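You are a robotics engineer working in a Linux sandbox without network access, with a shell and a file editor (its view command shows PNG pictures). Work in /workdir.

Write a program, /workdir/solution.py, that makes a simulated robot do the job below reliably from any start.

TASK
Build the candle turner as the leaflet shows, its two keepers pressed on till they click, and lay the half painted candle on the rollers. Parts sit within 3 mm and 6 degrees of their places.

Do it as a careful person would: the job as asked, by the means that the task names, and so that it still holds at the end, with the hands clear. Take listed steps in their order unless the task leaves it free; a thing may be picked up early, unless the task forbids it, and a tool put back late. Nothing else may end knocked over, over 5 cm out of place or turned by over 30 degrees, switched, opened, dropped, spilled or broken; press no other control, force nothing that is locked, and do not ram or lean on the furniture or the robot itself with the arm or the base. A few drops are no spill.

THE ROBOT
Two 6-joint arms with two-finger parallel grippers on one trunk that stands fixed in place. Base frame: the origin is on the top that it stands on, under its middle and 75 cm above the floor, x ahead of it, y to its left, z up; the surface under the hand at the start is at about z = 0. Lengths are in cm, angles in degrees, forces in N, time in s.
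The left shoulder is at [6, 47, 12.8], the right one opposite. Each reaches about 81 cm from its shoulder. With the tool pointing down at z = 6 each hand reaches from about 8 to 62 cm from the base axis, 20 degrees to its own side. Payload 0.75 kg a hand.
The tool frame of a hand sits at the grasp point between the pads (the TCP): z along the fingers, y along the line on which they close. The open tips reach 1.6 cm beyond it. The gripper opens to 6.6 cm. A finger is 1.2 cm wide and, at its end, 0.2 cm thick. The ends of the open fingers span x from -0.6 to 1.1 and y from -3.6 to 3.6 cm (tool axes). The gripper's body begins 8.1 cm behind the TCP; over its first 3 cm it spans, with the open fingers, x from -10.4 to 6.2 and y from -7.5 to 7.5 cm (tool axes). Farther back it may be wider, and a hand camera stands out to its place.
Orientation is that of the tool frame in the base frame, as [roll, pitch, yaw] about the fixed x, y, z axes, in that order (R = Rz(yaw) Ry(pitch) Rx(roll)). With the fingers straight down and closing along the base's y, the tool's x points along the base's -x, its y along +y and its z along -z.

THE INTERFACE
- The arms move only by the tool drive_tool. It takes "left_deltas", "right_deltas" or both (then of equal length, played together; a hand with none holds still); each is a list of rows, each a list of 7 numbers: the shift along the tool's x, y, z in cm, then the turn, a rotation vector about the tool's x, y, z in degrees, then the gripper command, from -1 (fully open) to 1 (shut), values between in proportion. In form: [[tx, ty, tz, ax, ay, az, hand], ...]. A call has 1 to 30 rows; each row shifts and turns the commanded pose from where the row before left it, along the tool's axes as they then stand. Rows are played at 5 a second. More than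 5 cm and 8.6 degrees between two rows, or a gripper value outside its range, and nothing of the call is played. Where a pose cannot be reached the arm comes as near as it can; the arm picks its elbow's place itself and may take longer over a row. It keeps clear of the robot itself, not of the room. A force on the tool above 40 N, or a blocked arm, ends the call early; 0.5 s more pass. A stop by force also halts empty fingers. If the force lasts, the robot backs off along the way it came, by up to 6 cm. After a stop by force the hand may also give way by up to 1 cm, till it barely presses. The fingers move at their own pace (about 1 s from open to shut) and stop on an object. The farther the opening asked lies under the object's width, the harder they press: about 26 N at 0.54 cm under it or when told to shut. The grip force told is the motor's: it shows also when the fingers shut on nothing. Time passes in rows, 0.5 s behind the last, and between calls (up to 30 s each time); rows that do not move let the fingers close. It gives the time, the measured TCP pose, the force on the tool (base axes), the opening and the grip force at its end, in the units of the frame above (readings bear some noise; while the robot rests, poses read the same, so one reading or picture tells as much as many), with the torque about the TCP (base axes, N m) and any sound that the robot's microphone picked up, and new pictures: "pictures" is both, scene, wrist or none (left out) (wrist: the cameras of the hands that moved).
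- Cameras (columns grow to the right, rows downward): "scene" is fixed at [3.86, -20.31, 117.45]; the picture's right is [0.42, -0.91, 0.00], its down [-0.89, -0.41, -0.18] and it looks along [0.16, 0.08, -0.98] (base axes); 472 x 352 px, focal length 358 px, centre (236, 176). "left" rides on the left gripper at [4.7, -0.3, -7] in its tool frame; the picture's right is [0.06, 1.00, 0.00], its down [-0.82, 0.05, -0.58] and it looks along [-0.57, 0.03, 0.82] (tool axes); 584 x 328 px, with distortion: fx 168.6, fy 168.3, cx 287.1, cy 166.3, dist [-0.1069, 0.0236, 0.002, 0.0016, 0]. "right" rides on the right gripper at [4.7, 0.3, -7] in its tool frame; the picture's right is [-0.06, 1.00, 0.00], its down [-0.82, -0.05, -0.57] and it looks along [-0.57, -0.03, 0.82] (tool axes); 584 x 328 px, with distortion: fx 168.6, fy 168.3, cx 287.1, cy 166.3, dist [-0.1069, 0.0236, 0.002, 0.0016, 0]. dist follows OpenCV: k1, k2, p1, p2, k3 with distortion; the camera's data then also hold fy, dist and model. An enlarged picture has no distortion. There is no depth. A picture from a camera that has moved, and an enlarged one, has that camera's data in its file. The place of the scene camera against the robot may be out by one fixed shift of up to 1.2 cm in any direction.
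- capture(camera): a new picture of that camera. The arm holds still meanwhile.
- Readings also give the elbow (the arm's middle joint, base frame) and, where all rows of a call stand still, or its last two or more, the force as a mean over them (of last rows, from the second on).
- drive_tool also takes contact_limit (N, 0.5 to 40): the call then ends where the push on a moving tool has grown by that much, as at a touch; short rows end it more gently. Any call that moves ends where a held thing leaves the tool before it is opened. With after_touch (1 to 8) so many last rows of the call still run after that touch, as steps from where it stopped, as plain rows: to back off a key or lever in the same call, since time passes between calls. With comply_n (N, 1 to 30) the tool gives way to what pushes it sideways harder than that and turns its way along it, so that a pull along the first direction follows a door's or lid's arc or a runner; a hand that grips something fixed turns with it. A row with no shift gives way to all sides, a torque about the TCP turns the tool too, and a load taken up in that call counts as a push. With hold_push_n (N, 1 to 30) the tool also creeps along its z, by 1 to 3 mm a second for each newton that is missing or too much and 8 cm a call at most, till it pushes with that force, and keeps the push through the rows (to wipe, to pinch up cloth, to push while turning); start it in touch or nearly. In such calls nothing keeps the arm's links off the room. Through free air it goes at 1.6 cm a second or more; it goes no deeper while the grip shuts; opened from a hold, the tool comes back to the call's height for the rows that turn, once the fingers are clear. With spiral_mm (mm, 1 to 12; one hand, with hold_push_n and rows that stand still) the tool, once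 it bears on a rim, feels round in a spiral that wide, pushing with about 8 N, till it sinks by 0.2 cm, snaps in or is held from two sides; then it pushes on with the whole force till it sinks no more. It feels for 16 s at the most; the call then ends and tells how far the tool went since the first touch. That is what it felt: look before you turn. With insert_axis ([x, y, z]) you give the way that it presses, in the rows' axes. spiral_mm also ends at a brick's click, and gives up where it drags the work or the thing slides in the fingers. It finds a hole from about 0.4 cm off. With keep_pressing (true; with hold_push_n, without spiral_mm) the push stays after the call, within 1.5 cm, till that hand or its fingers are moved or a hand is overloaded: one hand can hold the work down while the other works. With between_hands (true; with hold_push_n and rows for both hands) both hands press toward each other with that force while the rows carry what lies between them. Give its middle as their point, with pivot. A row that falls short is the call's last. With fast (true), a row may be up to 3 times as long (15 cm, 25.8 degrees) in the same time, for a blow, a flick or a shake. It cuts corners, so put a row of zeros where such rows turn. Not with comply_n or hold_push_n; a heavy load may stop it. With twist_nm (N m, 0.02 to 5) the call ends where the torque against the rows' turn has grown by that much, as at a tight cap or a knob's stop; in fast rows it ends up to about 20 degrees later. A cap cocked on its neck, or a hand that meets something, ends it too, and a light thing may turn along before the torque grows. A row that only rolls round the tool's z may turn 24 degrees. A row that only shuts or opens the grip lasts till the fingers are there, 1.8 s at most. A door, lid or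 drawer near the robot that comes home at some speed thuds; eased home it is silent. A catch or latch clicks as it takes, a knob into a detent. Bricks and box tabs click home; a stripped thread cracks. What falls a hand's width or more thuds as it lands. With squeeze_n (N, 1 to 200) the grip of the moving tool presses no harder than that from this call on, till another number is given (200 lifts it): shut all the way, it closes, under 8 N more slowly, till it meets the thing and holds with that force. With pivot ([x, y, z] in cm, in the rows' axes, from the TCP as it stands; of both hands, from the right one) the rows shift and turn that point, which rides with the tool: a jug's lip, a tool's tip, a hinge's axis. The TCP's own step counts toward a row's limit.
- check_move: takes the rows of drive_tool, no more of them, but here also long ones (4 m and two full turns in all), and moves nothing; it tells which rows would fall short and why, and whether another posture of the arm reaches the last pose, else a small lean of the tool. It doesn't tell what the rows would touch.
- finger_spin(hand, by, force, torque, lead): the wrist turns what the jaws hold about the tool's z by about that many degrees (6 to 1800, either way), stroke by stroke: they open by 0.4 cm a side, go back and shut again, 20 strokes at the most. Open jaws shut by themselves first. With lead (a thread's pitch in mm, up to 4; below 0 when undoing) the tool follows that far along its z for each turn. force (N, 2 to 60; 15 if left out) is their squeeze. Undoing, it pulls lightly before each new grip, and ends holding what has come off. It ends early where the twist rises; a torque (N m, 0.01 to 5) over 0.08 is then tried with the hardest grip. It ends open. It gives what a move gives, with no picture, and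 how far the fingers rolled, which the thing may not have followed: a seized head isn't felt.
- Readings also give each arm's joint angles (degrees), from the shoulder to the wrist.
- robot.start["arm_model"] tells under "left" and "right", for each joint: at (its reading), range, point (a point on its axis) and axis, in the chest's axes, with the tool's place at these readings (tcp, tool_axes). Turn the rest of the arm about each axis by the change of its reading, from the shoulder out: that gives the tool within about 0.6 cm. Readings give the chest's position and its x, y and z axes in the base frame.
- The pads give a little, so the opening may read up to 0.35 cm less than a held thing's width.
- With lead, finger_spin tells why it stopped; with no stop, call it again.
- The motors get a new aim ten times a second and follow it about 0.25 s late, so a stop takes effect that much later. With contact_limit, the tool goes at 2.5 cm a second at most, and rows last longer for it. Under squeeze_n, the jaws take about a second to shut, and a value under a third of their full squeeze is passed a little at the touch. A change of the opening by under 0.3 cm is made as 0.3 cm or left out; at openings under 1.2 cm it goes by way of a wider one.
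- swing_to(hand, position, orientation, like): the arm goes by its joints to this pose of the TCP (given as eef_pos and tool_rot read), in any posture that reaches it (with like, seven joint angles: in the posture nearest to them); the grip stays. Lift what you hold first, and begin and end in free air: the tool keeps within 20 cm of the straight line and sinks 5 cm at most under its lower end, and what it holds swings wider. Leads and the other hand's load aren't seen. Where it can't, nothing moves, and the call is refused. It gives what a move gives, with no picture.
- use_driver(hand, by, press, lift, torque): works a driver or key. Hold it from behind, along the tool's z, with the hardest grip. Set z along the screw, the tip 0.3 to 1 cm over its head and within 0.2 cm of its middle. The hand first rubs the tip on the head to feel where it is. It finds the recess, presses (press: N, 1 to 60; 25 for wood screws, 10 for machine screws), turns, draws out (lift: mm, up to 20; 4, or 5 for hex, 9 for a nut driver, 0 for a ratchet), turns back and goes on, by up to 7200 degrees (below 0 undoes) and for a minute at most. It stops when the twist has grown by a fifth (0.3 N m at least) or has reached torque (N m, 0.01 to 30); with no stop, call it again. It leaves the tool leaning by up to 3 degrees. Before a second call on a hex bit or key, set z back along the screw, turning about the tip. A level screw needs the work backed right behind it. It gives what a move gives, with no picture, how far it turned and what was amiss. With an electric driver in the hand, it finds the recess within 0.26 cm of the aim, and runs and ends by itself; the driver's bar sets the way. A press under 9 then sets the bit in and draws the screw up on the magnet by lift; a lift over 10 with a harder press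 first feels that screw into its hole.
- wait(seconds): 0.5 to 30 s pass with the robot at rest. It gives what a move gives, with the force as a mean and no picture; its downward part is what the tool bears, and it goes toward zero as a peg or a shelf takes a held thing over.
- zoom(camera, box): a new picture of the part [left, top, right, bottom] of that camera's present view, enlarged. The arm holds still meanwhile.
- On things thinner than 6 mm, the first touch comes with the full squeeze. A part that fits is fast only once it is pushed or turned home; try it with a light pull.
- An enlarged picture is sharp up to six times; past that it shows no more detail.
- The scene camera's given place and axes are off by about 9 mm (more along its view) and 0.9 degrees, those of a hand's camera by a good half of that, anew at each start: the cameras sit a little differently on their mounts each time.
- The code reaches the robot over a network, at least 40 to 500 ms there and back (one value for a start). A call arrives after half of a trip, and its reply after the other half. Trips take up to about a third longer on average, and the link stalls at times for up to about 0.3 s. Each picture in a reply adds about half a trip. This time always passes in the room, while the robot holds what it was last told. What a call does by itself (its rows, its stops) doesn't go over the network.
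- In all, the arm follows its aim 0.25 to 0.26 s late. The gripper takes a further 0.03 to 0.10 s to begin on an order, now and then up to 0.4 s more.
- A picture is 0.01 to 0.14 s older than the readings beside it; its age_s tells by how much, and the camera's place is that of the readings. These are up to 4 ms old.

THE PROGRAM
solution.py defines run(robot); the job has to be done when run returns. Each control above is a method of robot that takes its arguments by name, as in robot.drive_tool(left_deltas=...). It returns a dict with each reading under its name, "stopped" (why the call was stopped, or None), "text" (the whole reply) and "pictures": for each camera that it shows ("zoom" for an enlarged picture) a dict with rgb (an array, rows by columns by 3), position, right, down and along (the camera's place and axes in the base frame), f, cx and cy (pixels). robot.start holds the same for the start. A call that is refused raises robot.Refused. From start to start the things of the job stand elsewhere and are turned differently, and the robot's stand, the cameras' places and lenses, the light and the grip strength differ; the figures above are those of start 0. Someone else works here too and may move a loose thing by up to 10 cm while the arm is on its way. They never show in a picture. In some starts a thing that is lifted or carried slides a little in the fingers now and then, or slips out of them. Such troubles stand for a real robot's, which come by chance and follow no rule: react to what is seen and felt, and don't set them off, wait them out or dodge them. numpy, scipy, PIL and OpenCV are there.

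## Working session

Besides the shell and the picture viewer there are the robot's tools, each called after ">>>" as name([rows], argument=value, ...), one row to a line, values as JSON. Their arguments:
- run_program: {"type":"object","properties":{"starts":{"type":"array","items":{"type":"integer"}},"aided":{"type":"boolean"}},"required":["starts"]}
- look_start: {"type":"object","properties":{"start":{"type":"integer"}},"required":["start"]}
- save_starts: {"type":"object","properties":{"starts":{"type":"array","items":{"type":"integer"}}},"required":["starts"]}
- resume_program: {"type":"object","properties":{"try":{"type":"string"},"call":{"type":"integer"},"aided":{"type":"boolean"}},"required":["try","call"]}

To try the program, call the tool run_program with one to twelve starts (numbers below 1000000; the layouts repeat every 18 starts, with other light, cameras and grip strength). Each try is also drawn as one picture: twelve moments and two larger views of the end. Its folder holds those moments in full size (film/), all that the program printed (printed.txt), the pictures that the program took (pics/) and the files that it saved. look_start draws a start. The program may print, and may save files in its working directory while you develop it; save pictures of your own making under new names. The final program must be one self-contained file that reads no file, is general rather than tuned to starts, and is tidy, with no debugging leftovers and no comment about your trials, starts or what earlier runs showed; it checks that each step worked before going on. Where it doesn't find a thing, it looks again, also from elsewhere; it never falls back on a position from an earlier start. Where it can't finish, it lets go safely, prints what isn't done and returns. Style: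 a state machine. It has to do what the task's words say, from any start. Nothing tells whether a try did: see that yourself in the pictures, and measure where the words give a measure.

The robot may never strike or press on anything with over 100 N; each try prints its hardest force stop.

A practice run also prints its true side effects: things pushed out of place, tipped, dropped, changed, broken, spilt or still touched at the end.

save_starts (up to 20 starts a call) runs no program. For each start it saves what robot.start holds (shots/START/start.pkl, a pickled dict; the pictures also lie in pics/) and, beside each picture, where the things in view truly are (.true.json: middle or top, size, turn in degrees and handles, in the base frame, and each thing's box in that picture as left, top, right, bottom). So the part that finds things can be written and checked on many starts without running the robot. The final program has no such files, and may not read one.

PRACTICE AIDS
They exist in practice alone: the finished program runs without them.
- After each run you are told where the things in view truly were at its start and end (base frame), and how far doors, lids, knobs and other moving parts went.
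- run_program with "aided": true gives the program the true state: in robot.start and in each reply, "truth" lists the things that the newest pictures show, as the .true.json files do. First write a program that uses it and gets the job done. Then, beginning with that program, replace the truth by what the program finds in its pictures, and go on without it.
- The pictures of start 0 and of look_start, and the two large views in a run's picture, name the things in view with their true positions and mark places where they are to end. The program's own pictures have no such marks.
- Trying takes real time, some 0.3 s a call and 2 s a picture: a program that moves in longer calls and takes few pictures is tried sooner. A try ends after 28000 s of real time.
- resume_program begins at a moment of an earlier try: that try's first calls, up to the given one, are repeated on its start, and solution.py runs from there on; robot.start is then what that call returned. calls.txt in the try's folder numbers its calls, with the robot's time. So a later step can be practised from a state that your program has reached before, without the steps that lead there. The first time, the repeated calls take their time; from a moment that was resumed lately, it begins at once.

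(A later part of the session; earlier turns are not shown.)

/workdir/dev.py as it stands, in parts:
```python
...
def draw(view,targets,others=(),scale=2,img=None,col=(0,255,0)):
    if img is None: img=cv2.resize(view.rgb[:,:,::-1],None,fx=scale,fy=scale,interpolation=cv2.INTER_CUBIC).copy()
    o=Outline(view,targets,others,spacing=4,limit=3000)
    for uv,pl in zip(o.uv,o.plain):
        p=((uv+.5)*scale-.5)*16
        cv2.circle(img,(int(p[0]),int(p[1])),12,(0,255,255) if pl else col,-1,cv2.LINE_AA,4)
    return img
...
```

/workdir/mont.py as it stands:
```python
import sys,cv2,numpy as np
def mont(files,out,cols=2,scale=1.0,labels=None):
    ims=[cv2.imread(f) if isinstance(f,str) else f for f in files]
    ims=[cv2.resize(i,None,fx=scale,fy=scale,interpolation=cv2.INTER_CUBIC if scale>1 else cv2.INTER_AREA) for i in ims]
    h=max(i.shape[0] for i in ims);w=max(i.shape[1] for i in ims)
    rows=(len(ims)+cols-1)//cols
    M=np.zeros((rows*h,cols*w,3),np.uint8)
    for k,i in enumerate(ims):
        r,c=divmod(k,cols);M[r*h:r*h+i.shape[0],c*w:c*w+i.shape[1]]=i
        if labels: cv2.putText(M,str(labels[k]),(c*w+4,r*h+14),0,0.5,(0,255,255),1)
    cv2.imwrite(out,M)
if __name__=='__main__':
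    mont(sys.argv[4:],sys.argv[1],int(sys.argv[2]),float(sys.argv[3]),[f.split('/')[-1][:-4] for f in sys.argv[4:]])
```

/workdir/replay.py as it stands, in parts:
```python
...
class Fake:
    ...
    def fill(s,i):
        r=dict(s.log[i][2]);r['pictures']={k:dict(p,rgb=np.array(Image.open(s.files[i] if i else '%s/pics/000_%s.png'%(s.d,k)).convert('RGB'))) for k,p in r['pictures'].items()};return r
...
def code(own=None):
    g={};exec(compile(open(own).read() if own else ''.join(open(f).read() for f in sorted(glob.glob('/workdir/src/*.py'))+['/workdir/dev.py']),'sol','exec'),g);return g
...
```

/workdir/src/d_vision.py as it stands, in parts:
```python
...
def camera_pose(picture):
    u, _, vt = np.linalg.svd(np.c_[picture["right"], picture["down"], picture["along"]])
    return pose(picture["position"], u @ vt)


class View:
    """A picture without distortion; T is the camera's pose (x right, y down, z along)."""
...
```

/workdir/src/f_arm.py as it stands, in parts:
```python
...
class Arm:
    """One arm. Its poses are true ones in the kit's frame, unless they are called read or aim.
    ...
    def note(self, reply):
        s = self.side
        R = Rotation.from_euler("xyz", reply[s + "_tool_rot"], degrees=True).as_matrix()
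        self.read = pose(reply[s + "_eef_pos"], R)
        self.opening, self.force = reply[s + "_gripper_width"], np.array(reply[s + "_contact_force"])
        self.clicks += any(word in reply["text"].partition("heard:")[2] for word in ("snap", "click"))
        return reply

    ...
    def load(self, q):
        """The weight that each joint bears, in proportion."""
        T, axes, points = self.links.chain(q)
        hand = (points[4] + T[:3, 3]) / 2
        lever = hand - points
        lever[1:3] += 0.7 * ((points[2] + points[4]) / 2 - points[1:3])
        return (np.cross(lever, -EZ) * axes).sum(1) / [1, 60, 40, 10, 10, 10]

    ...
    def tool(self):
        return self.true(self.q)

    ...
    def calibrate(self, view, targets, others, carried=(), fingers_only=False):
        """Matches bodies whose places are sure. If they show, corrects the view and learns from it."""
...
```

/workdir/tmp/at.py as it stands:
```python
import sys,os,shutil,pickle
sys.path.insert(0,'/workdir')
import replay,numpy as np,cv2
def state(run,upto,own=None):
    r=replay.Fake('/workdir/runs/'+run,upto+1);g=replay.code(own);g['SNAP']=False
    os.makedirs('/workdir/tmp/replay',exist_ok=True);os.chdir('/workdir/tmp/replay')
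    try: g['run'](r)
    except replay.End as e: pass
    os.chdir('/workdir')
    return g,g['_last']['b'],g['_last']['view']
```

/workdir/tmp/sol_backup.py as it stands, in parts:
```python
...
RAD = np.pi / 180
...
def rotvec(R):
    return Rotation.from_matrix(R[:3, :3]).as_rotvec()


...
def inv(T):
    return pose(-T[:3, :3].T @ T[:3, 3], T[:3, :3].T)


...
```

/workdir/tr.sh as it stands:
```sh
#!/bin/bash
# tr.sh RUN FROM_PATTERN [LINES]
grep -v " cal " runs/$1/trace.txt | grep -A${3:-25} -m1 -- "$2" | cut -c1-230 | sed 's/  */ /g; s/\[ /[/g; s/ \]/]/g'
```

```bash
cd /workdir; ./tr.sh 018_start18 "== approach right post" 62 | grep -v "base" | cut -c1-190
```

```text
 29 32 == approach right post 
 30 35 move r [5.6 -17.4 12.3] [0.19 0.02 0.09] [0.2 -0.1 -0.1] w6.60 [-6. -4. -1.]
 31 35 refine 0.80 [-0.06 -0.08 0.18] [1.1 -1.2 -0.2] [5.03 -17.5 0.91] r[0. -0. -0.] ERR [0.02 -0. -0.04] z[-0. 0.] tilt 0
 32 37 move r [5.4 -17.5 8.] [-0.01 -0.03 0.05] [-0.1 0. 0.1] w3.20 [0. 0. 4.]
 33 37 refine 0.67 [0.01 -0. -0.] [0. 0. 0.1] [5.04 -17.5 0.9] r[0. -0. -0.] ERR [0.03 -0.01 -0.05] z[-0. 0.] tilt 0
 34 39 move r [5.4 -17.5 5.5] [0.07 0.02 0.11] [0. 0.2 -0.1] w3.20 [1. 1. 4.]
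 34 39 == grasp right post 
 35 41 grip w1.33 28.5
 36 42 move r [5.6 -17.6 7.9] [0.15 0.1 0.05] [0. 0.2 0.1] w1.33 [1. -0. -7.]
 36 42 == bring right post 
 37 44 move r [0.5 -8.4 10.9] [-0.09 0.07 -0.] [-0.1 0.1 0.] w1.33 [-1. -1. 1.]
 38 45 move r [0.7 -8.6 9.1] [0.07 -0.05 0.01] [0. -0.1 -0.2] w1.33 [1. 0. 4.]
 39 45 load 0.39 [-0.08 0.03 0.02] [5.1 8. 0.8] vs target [-1.63 -0.24 3.22] [-4.9 7.9 -1.1] ERR [0.12 -0.24 -0.07] z[-0.4 0.3] tilt 1
 40 49 move r [1.6 -8.7 8.2] [-0.06 -0.01 0.02] [-0. 0.1 0.4] w1.33 [4. 5. -2.]
 41 49 load 0.44 [0.15 0.04 -0.11] [-0.1 -10.5 -0.8] vs target [0.26 -0.04 2.35] [0.1 -10.5 0.2] ERR [-0.12 -0.26 0.01] z[0. 0.] tilt 9
 42 54 move r [2. -8.7 7.5] [0.02 -0. 0.01] [-0.2 -0.2 0.3] w1.33 [-6. -4. -1.]
 42 54 == insert right post 
 43 56 move r [2.1 -8.6 7.] [0.03 0.12 0.44] [0.3 -0.1 -0.2] w1.33 [-2. -1. 13.]
 44 56 load 0.33 [0. 0. 0.] [0. 0. 0.] vs target [0.06 0.09 1.21] [0.3 -0.2 -0.2] ERR [-0.12 -0.28 0.07] z[0.1 -0.1] tilt 5
 44 56 miss 0.08 1.21 0.4 fit 0.33 ERR [-0.15 -0.24 0.06] z[0.1 -0.1] tilt 5
 45 58 move r [2.1 -8.5 8.] [0.06 0.08 0.19] [0.1 -0. -0.3] w1.33 [1. -0. -7.]
 45 58 == bring right post tries 1
 46 59 move r [0.9 -8.6 10.9] [0.19 0.12 -0.08] [0.1 -0.2 0.4] w1.33 [8. 6. -3.]
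 47 61 move r [0.6 -8.7 8.8] [-0.16 -0.02 -0.13] [-0.1 0.4 0.] w1.33 [0. 0. 2.]
 48 61 load 0.44 [-0.08 0. -0.05] [-0.1 -4.9 -0.6] vs target [-1.14 -0.04 3.13] [0. -4.5 0.2] ERR [-0. -0.25 0.27] z[0.2 0.3] tilt 5
 49 63 move r [2. -8.7 8.1] [-0.05 -0.02 0.17] [-0.1 -0. -0.3] w1.33 [-6. -4. -2.]
 50 63 load 0.41 [0. -0. 0.] [-0. -0. -0.] vs target [0.01 -0.05 2.37] [-0.1 -0.1 -0.3] ERR [0.04 -0.26 0.32] z[0.5 0.2] tilt 5
 51 65 move r [2. -8.9 7.4] [-0.01 -0.19 -0.03] [0.1 0.2 0.3] w1.33 [1. 2. 3.]
 52 66 move r [2. -8.8 7.2] [-0.03 -0.15 -0.11] [-0.3 0.3 -0.3] w1.33 [-6. -5. 3.]
 53 67 move r [2. -8.7 7.2] [-0.01 -0.07 -0.01] [-0.1 0.2 0.] w1.33 [4. 3. -2.]
 54 68 move r [2.1 -8.5 7.2] [0.01 0.13 0.04] [0.1 -0.1 0.1] w1.33 [6. 4. -3.]
 55 68 move r [2.1 -8.6 7.2] [0.07 0.11 0.08] [0.3 -0.2 0.3] w1.33 [4. 3. 0.]
 55 68 == insert right post tries 1
 56 70 move r [2.2 -8.6 7.1] [0.1 0.04 0.66] [0.5 -0.4 0.1] w1.33 [2. 1. 17.]
 57 70 load 0.43 [-0.05 0. -0.01] [-0.1 -2.8 -0.] vs target [0.34 0.03 1.44] [0.5 -3.2 -0.1] ERR [0.07 -0.21 0.29] z[0.2 0.4] tilt 5
 57 70 miss 0.15 1.44 3.2 fit 0.50 ERR [0.06 -0.2 0.29] z[0.2 0.4] tilt 5
 58 72 move r [2.2 -8.6 7.8] [0.05 0.08 0.11] [0. 0. 0.1] w1.33 [-0. 0. -7.]
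 58 72 == bring right post tries 2
 59 73 move r [1. -8.5 11.] [0.24 0.16 0.14] [0.2 -0.8 -0.1] w1.33 [8. 5. -2.]
 60 74 move r [0.7 -8.7 8.8] [-0.08 -0.03 -0.08] [-0.1 0.2 -0.3] w1.33 [1. 0. 3.]
 61 74 load 0.56 [-0.06 0.05 0.41] [-2.2 1.6 1.1] vs target [-1.44 0.13 2.72] [1.9 1.9 -1.6] ERR [0.1 -0.21 -0.14] z[-0. -0.3] tilt 6
 62 76 move r [2. -8.9 8.1] [-0.07 -0.19 -0.21] [-0.3 0.4 0.] w1.33 [-6. -5. -1.]
 63 76 load 0.54 [-0. 0.01 -0.] [-0. 0. -0.] vs target [-0.04 -0.16 2.05] [-0.3 0.2 0.2] ERR [0.09 -0.13 -0.1] z[0. -0.2] tilt 3
 64 78 move r [2. -8.7 8.] [-0.04 -0.04 0.1] [-0.1 0.3 -0.1] w1.33 [-0. -2. 2.]
 65 79 move r [2. -8.7 7.7] [0.02 0.01 -0.01] [0. -0. -0.1] w1.33 [1. 1. 3.]
 65 79 == insert right post tries 2
 66 81 move r [2. -8.6 7.2] [-0.03 0.04 0.33] [0.1 -0.1 -0.1] w1.33 [-0. -1. 12.]
 67 81 load 0.53 [0. -0. -0.] [-0. -0. -0.] vs target [-0.01 0.05 1.11] [0. -0.2 -0.1] ERR [0.09 -0.14 -0.13] z[0. -0.2] tilt 3
 67 81 miss 0.06 1.11 0.2 fit 0.48 ERR [0.09 -0.14 -0.14] z[-0. -0.2] tilt 3
 68 83 move r [1.8 -8.6 8.2] [-0.16 0.02 0.11] [0.1 -0. 0.] w1.33 [0. 1. -6.]
 68 83 == bring right post tries 3
 69 84 move r [0.7 -8.7 11.] [-0.05 0. -0.17] [0. -0.2 0.1] w1.33 [9. 6. -1.]
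 70 85 move r [0.7 -8.6 9.4] [-0.04 0.04 0.08] [0. 0. 0.] w1.33 [0. 2. 4.]
 71 85 load 0.53 [0.04 0.01 -0.02] [-0.1 0.1 -0.1] vs target [-1.38 0.04 3.29] [0.2 0.1 0.1] ERR [0.04 -0.15 -0.06] z[-0. -0.2] tilt 3
 72 87 move r [2. -8.6 8.2] [-0.1 0.06 -0.04] [0.2 0. -0.1] w1.33 [-6. -5. 0.]
 73 87 load 0.55 [-0. -0. -0.] [-0. 0. -0.] vs target [-0.06 0.06 2.18] [0.2 0. 0.] ERR [0.05 -0.16 -0.07] z[-0. -0.2] tilt 3
```

```bash
cd /workdir; for s in 18 19 20 21 22 23 24 25 26; do echo start $s; grep -E "== (bring|insert) (right|left) post|load|miss" runs/018_start$s/trace.txt | awk '/post/{p=1} /drive/{exit} {print}' | grep -B1 "== insert.*post" | grep load | sed 's/.*load/load/; s/vs target.*ERR/ERR/; s/  */ /g; s/\[ /[/g; s/ \]/]/g' | head -10; done
```

```text
start 18
load 0.44 [0.15 0.04 -0.11] [-0.1 -10.5 -0.8] ERR [-0.12 -0.26 0.01] z[0. 0.] tilt 9
load 0.41 [0. -0. 0.] [-0. -0. -0.] ERR [0.04 -0.26 0.32] z[0.5 0.2] tilt 5
load 0.54 [-0. 0.01 -0.] [-0. 0. -0.] ERR [0.09 -0.13 -0.1] z[0. -0.2] tilt 3
load 0.55 [-0. -0. -0.] [-0. 0. -0.] ERR [0.05 -0.16 -0.07] z[-0. -0.2] tilt 3
load 0.52 [-0. 0. -0.] [-0. 0. -0.] ERR [0.01 -0.19 -0.1] z[0. -0.1] tilt 3
load 0.58 [-0.35 0.06 0.17] [-1.1 -1.5 0.2] ERR [0.06 -0.14 0.02] z[0.1 0.] tilt 4
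load 0.57 [-0. -0. -0.] [-0. -0. 0.] ERR [0.12 -0.2 -0.04] z[-0. 0.] tilt 3
load 0.54 [0. 0.01 0.] [-0. -0. -0.] ERR [0.17 -0.19 -0.] z[0. -0.1] tilt 3
load 0.61 [-0. 0. -0.] [-0. -0. 0.] ERR [0.09 -0.19 0.02] z[0.2 -0.] tilt 4
load 0.60 [-0. 0. -0.] [-0. -0. -0.] ERR [0.1 -0.23 0.02] z[0.1 -0.] tilt 3
start 19
load 0.41 [0. -0.01 -0.] [-0. 0. 0.] ERR [-0.12 -0.26 0.11] z[0.7 -0.4] tilt 12
load 0.56 [-0. -0. -0.] [-0. -0. 0.] ERR [0.26 -0.22 -0.04] z[0. -0.2] tilt 4
load 0.55 [0. 0. -0.] [-0. -0. -0.] ERR [0.18 -0.24 -0.1] z[0. -0.1] tilt 4
load 0.52 [0. 0. 0.] [-0. -0. 0.] ERR [0.1 -0.22 -0.02] z[0. -0.1] tilt 4
load 0.54 [0. 0. 0.] [-0. -0. 0.] ERR [0.05 -0.16 0.02] z[0.1 -0.] tilt 3
load 0.42 [0. -0. 0.] [0. -0. -0.] ERR [0.37 -0.23 0.03] z[0.3 -0.3] tilt 6
load 0.53 [0. 0. 0.] [-0. -0. 0.] ERR [0.22 -0.19 -0.22] z[0. -0.4] tilt 4
load 0.50 [-0. 0.01 -0.] [-0. 0. -0.] ERR [0.02 -0.15 -0.02] z[0. -0.1] tilt 2
load 0.47 [0. -0. -0.] [-0. -0. 0.] ERR [0.05 -0.11 -0.] z[0. -0.] tilt 2
load 0.48 [-0. 0. -0.] [-0. -0. -0.] ERR [0.01 -0.18 0.06] z[0. 0.] tilt 2
start 20
load 0.61 [0. 0. 0.] [0. -0. -0.] ERR [-0. 0.01 0.03] z[-0. -0.] tilt 0
load 0.66 [-0. 0. -0.] [0. 0. -0.] ERR [0.08 -0.06 -0.] z[0. -0.] tilt 1
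load 0.68 [-0. -0. -0.] [-0. -0. 0.] ERR [0. -0.06 0.] z[0. 0.1] tilt 0
load 0.68 [0. 0. 0.] [0. -0. -0.] ERR [-0.03 -0.01 0.03] z[0.1 -0.] tilt 0
start 21
load 0.63 [-0. -0. -0.] [0. -0. -0.] ERR [0.04 -0.05 -0.02] z[0. -0.1] tilt 1
load 0.63 [-0. -0.01 -0.] [0. -0. -0.] ERR [0.2 0.03 -0.09] z[-0. -0.2] tilt 2
start 22
load 0.51 [0. -0.02 0.] [-0. -0. -0.] ERR [-0.11 -0.06 0.05] z[0.1 0.1] tilt 0
load 0.70 [0. 0. 0.] [0. -0. -0.] ERR [0.05 0.05 0.11] z[0. 0.1] tilt 0
load 0.71 [0. 0. 0.] [0. -0. -0.] ERR [0.04 -0.02 0.1] z[0. 0.1] tilt 0
load 0.71 [0. -0. 0.] [0. -0. 0.] ERR [-0.01 0.02 0.05] z[0.1 0.1] tilt 0
load 0.72 [0. -0. 0.] [0. -0. 0.] ERR [-0.02 -0.04 0.08] z[0.1 0.] tilt 0
load 0.71 [0. -0. 0.] [-0. -0. 0.] ERR [0.02 -0.01 0.04] z[0.1 0.1] tilt 0
start 23
load 0.60 [-0. -0. 0.] [-0. 0. -0.] ERR [-0.06 -0.03 -0.02] z[0. 0.] tilt 0
load 0.63 [-0. -0.01 -0.] [-0. -0. 0.] ERR [-0.01 -0.01 0.05] z[0.1 0.] tilt 1
start 24
load 0.63 [0. -0. 0.] [0. 0. 0.] ERR [0.03 0.04 0.09] z[0. 0.] tilt 0
load 0.62 [-0. -0.01 0.] [0. 0. 0.] ERR [-0.23 -0. 0.18] z[0.1 0.1] tilt 0
load 0.63 [0. 0.01 0.] [-0. 0. -0.] ERR [-0.19 -0.01 0.08] z[0.1 0.] tilt 1
start 25
load 0.48 [0.14 0.01 0.22] [-0.5 -1.1 0.1] ERR [0.32 -0.25 -0.25] z[-0.2 -0.4] tilt 5
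load 0.46 [0. -0.01 0.] [-0. -0. 0.] ERR [0.31 -0.24 -0.21] z[-0.1 -0.5] tilt 5
load 0.44 [0. -0. 0.] [-0. -0. 0.] ERR [0.38 -0.32 -0.31] z[-0.1 -0.5] tilt 5
load 0.43 [-0. 0. -0.] [-0. 0. -0.] ERR [0.31 -0.32 -0.28] z[-0. -0.4] tilt 5
load 0.42 [0. 0. 0.] [0. -0. 0.] ERR [0.29 -0.28 -0.29] z[-0. -0.4] tilt 6
load 0.52 [0. 0. 0.] [0. -0. -0.] ERR [0.33 -0.08 -0.32] z[-0.3 -0.4] tilt 2
load 0.52 [-0. 0. 0.] [-0. 0. 0.] ERR [-0.07 -0.06 0.12] z[0.2 0.1] tilt 1
load 0.62 [0. -0. 0.] [-0. 0. -0.] ERR [0.02 -0.06 -0.] z[0. -0.] tilt 2
load 0.58 [0. -0. 0.] [-0. -0. 0.] ERR [-0.02 -0.06 0.05] z[0.1 0.] tilt 1
load 0.61 [-0. 0. -0.] [-0. 0. 0.] ERR [-0.09 -0.11 0.01] z[0. -0.] tilt 2
start 26
load 0.61 [-0. -0. -0.] [-0. -0. -0.] ERR [0.02 -0.05 0.01] z[0. -0.] tilt 1
load 0.70 [0. 0. 0.] [0. 0. 0.] ERR [-0.03 0.06 0.01] z[0.1 -0.] tilt 1
```

```bash
cd /workdir; for s in 18 19 25 20; do ls runs/018_start$s/ov*load.jpg | head -1; done > tmp/l.txt; python3 - <<'EOF'
import cv2,numpy as np
ims=[]
for f in open('/workdir/tmp/l.txt').read().split():
    im=cv2.imread(f);h,w=im.shape[:2];print(f,w,h);ims.append(cv2.resize(im[:, 140:740],None,fx=1.3,fy=1.3))
cv2.imwrite('/workdir/tmp/m.png',np.vstack([np.hstack(ims[:2]),np.hstack(ims[2:])]))
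EOF
```

```text
runs/018_start18/ov039_load.jpg 876 490
runs/018_start19/ov031_load.jpg 876 490
runs/018_start25/ov031_load.jpg 876 490
runs/018_start20/ov031_load.jpg 876 490
```

View /workdir/tmp/m.png

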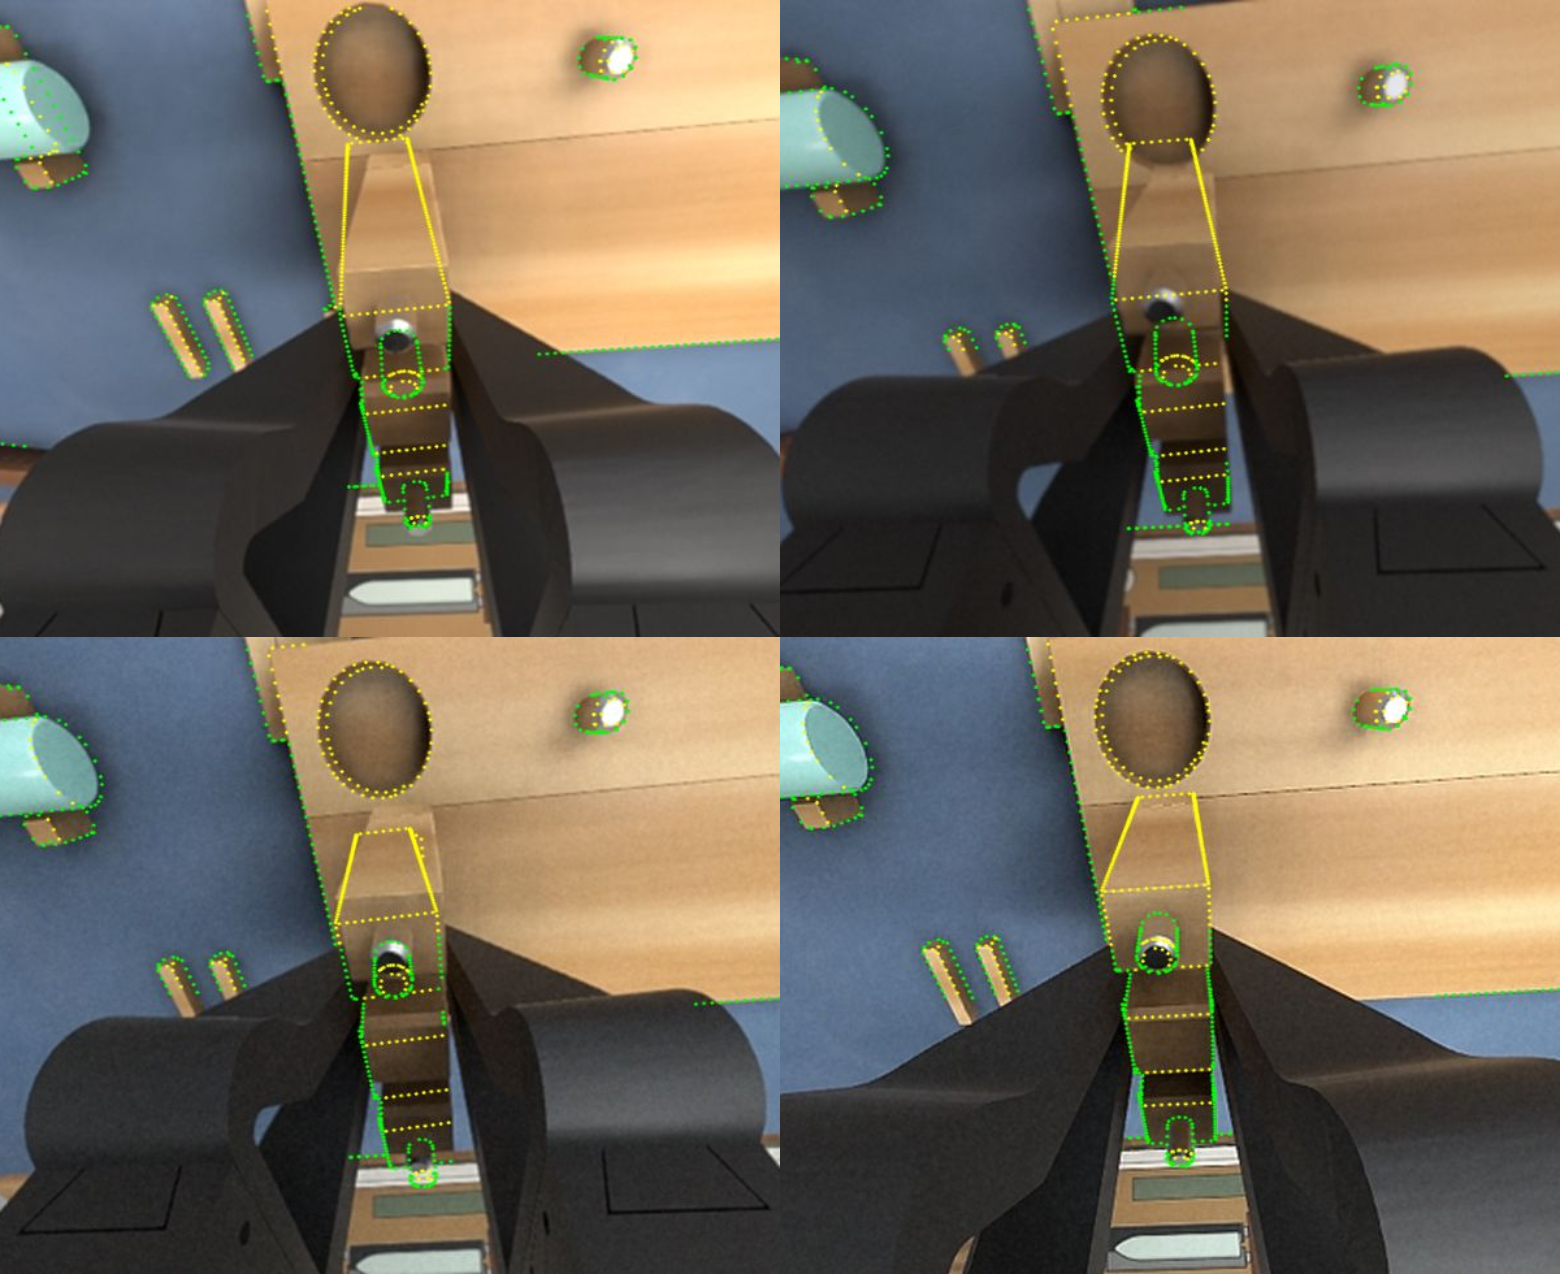

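```bash
cd /workdir; for s in 18 19 20 21 22 23 24 25 26; do echo start $s; grep -m7 " cal " runs/018_start$s/trace.txt | sed 's/  */ /g; s/\[ /[/g; s/ \]/]/g' | cut -c1-70 | head -4; python3 -c "
import json;d=json.load(open('runs/018_start$s/pics/000_right.json'));print({k:d[k] for k in d if k in('f','fy','cx','cy','dist')})"; done; python3 mont.py tmp/m.png 3 1.0 runs/018_start{18,19,20,21,22,23,24,25,26}/pics/000_right.png
```

```text
start 18
 22 23 cal 0.83 130 [-0.41 0.38 -0.68] [0.4 0. -0.8] 
 23 23 cal 0.73 452 [0.73 -2.41 1.06] [0.3 1.7 1.9] 
 25 26 cal 0.84 520 [0.27 -0.32 -0.1] [0.2 -0.1 -0.2] 
 27 29 cal 0.78 451 [0.05 0.22 0.03] [-0.4 0.4 -0.1] 
{'f': 168.6, 'cx': 287.1, 'cy': 166.3, 'fy': 168.3, 'dist': [-0.1069, 0.0236, 0.002, 0.0016, 0]}
start 19
 16 25 cal 0.85 126 [0.14 0.7 -0.03] [0.6 0. -1.1] 
 17 25 cal 0.80 362 [0.12 1.05 1.26] [-1.5 1.2 2.2] 
 19 28 cal 0.85 447 [0.23 -0.41 -0.14] [0.2 0. -0.1] 
 21 31 cal 0.88 382 [0.17 0.3 0.06] [-0.5 0.3 -0.1] 
{'f': 168.6, 'cx': 287.1, 'cy': 166.3, 'fy': 168.3, 'dist': [-0.1069, 0.0236, 0.002, 0.0016, 0]}
start 20
 16 31 cal 0.94 127 [-0.26 0.17 -0.35] [0.2 0.2 -0.4] 
 17 31 cal 0.89 404 [2.44 -0.42 -0.08] [0.2 -0.9 1.5] 
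 19 35 cal 0.89 500 [0.01 0.02 0.04] [0.1 0.3 0.1] 
 21 39 cal 0.90 392 [-0. 0.01 0.03] [-0.1 0. 0.] 
{'f': 168.6, 'cx': 287.1, 'cy': 166.3, 'fy': 168.3, 'dist': [-0.1069, 0.0236, 0.002, 0.0016, 0]}
start 21
 16 22 cal 0.98 127 [0.44 -0.52 -0.05] [-0.5 0. 0.2] 
 17 22 cal 0.89 376 [0.77 0.33 0.21] [4.1 1.4 -0.6] 
 19 25 cal 0.87 459 [0.05 0. -0.04] [0.1 0.1 0.1] 
 21 29 cal 0.91 346 [-0. -0.01 -0.] [0. 0.1 0.] 
{'f': 168.6, 'cx': 287.1, 'cy': 166.3, 'fy': 168.3, 'dist': [-0.1069, 0.0236, 0.002, 0.0016, 0]}
start 22
 16 30 cal 0.67 124 [0.07 0.37 0.24] [-0.5 0.1 0.8] 
 17 30 cal 0.82 366 [0.6 0.42 -0.83] [0.8 -2.1 -3.2] 
 19 34 cal 0.86 437 [-0.33 0.2 0.06] [-0. 0.4 0.2] 
 21 37 cal 0.86 353 [-0.07 -0.18 -0.03] [0.3 0.1 0.] 
{'f': 168.6, 'cx': 287.1, 'cy': 166.3, 'fy': 168.3, 'dist': [-0.1069, 0.0236, 0.002, 0.0016, 0]}
start 23
 16 31 cal 0.95 127 [-0.34 -0.52 -0.4] [-0.6 0.3 0.1] 
 17 31 cal 0.84 374 [-1.05 3.24 -0.31] [1.2 -2.4 0.2] 
 19 35 cal 0.87 500 [0.1 0.02 0.03] [-0.1 -0.1 0.] 
 21 39 cal 0.88 387 [0.02 0. 0.02] [-0. 0.1 -0.] 
{'f': 168.6, 'cx': 287.1, 'cy': 166.3, 'fy': 168.3, 'dist': [-0.1069, 0.0236, 0.002, 0.0016, 0]}
start 24
 16 27 cal 0.94 129 [-0.3 -0.36 -0.4] [0.4 0.3 -0.5] 
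 17 27 cal 0.88 392 [0.16 -0.63 -0.1] [-0.4 -2. 1.3] 
 19 30 cal 0.89 496 [0.05 0.03 -0.02] [0. 0.3 0.] 
 21 34 cal 0.91 390 [-0.03 -0.06 -0.03] [-0.1 -0. 0.] 
{'f': 168.6, 'cx': 287.1, 'cy': 166.3, 'fy': 168.3, 'dist': [-0.1069, 0.0236, 0.002, 0.0016, 0]}
start 25
 16 34 cal 0.91 125 [0. 0.61 0.01] [0.7 0. -1.1] 
 17 34 cal 0.87 358 [-1.25 -1.16 1.12] [-0.8 -0.1 0.4] 
 19 39 cal 0.85 450 [0.72 -0.53 -0.23] [0.2 -0.1 -0.1] 
 21 44 cal 0.87 358 [0.11 0.32 0.02] [-0.5 0.1 -0.1] 
{'f': 168.6, 'cx': 287.1, 'cy': 166.3, 'fy': 168.3, 'dist': [-0.1069, 0.0236, 0.002, 0.0016, 0]}
start 26
 16 24 cal 0.64 125 [0.29 -0.1 0.03] [0.1 0.1 -0.3] 
 17 24 cal 0.89 374 [0.13 -0.86 -0.37] [1.6 -1.3 0.8] 
 19 27 cal 0.91 427 [-0.1 0.16 -0.] [-0.1 0. 0.1] 
 21 30 cal 0.91 353 [-0.03 -0.19 -0.09] [0.1 0. 0.1] 
{'f': 168.6, 'cx': 287.1, 'cy': 166.3, 'fy': 168.3, 'dist': [-0.1069, 0.0236, 0.002, 0.0016, 0]}
```

View /workdir/tmp/m.png

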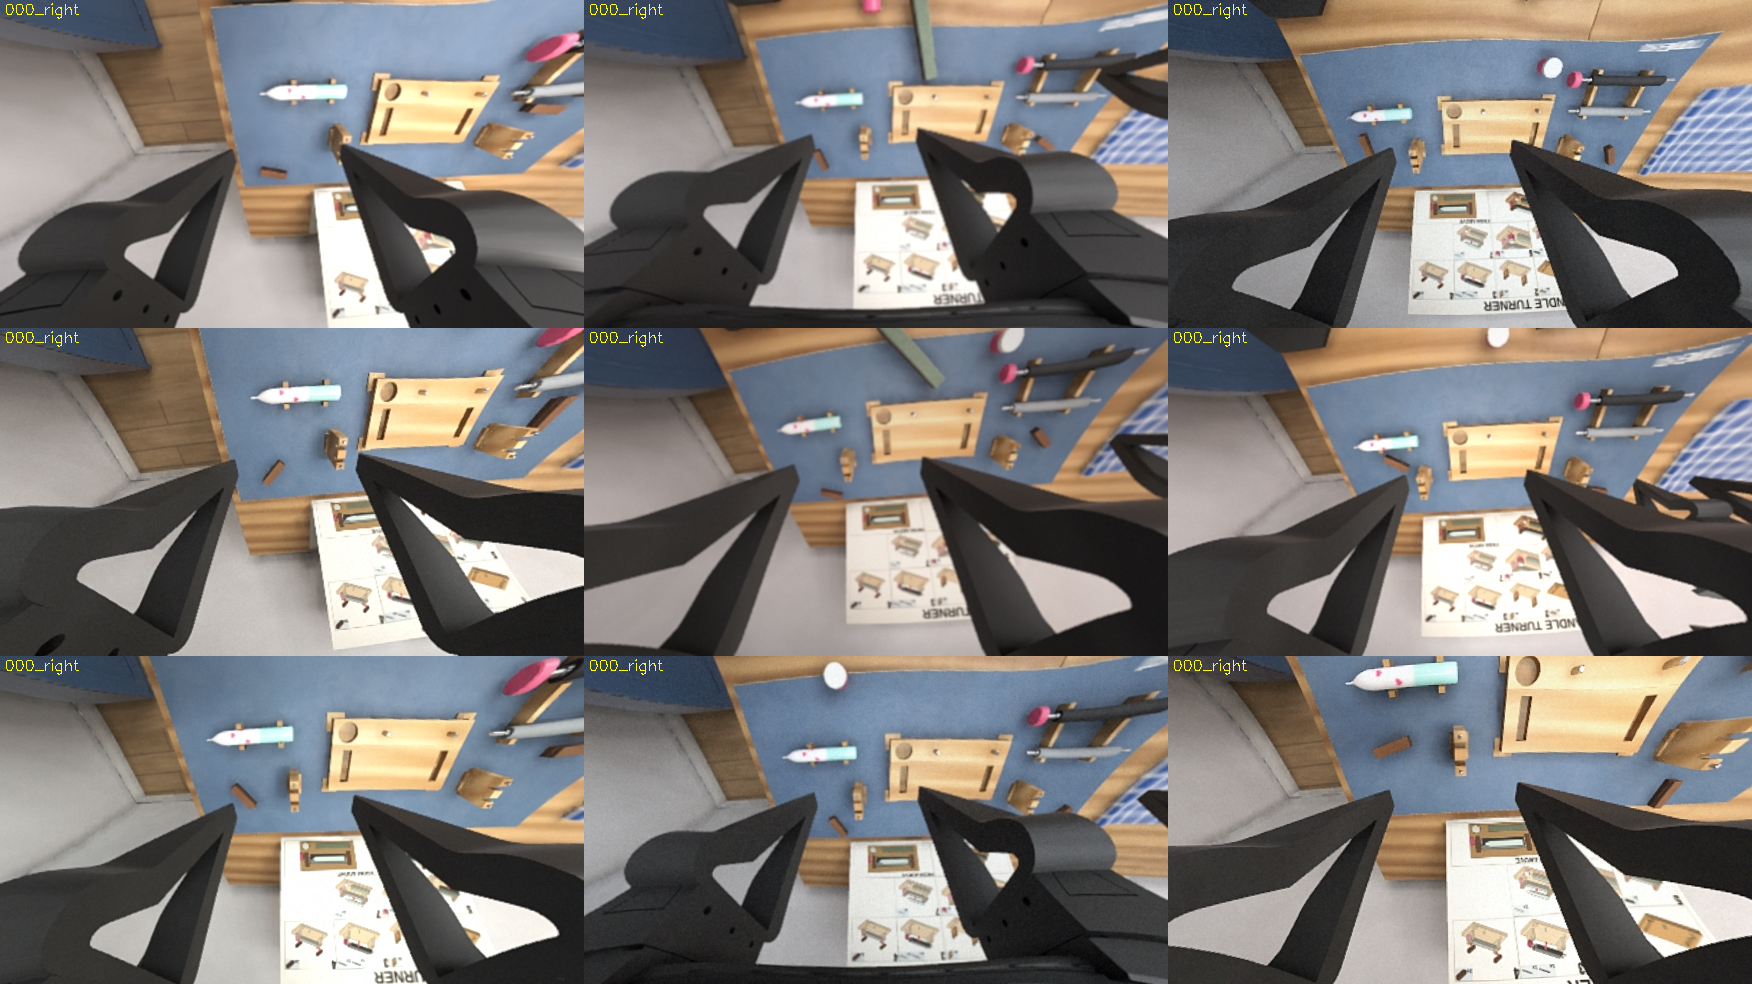

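```bash
cd /workdir; cat > tmp/t12.py <<'EOF'
from at import *
ims=[]
for s,c in ((18,22),(19,16),(25,16),(22,16),(26,16),(20,16)):
    r=replay.Fake('/workdir/runs/018_start%d'%s);g=replay.code();globals().update(g)
    arm=Arm(r,'right');rep=r.fill(c-1);arm.note(rep);pic=r.fill(c)['pictures']['zoom']
    arm.read=camera_pose(pic)@inv(arm.given_mount);v=View(pic,arm.tool@arm.mount)
    print(s,arm.given_mount[:3,3].round(2),(rotvec(arm.given_mount)/RAD).round(1),arm.opening)
    img=draw(v,[arm.fingers],scale=1.5,col=(0,0,255))
    g['say']=lambda *a:print(*a);arm.calibrate(v,[arm.fingers],[],fingers_only=True)
    ims.append(draw(v,[arm.fingers],scale=1.5,img=img))
cv2.imwrite('tmp/m.png',np.vstack([np.hstack(ims[i:i+2]) for i in (0,2,4)]))
EOF
python3 tmp/t12.py
```

```text
18 [ 4.75  0.29 -6.95] [-26.9 -28.6  90.2] 6.6
  cal 0.83 130 [-0.41  0.38 -0.68] [ 0.4  0.  -0.8] 
19 [ 4.7   0.31 -6.98] [-26.8 -28.4  90.2] 6.6
  cal 0.85 126 [ 0.13  0.7  -0.03] [ 0.6  0.  -1.1] 
25 [ 4.76  0.27 -7.  ] [-27.  -28.6  90.3] 6.6
  cal 0.91 125 [0.02 0.61 0.01] [ 0.7  0.  -1.1] 
22 [ 4.69  0.3  -6.99] [-26.9 -28.5  90.3] 6.59
  cal 0.67 124 [0.07 0.37 0.24] [-0.5  0.1  0.8] 
26 [ 4.73  0.29 -7.  ] [-26.9 -28.6  90.2] 6.59
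  cal 0.64 125 [ 0.29 -0.11  0.03] [ 0.1  0.1 -0.3] 
20 [ 4.76  0.3  -6.97] [-26.9 -28.5  90.2] 6.6
  cal 0.94 127 [-0.26  0.17 -0.35] [ 0.2  0.2 -0.4] 
```

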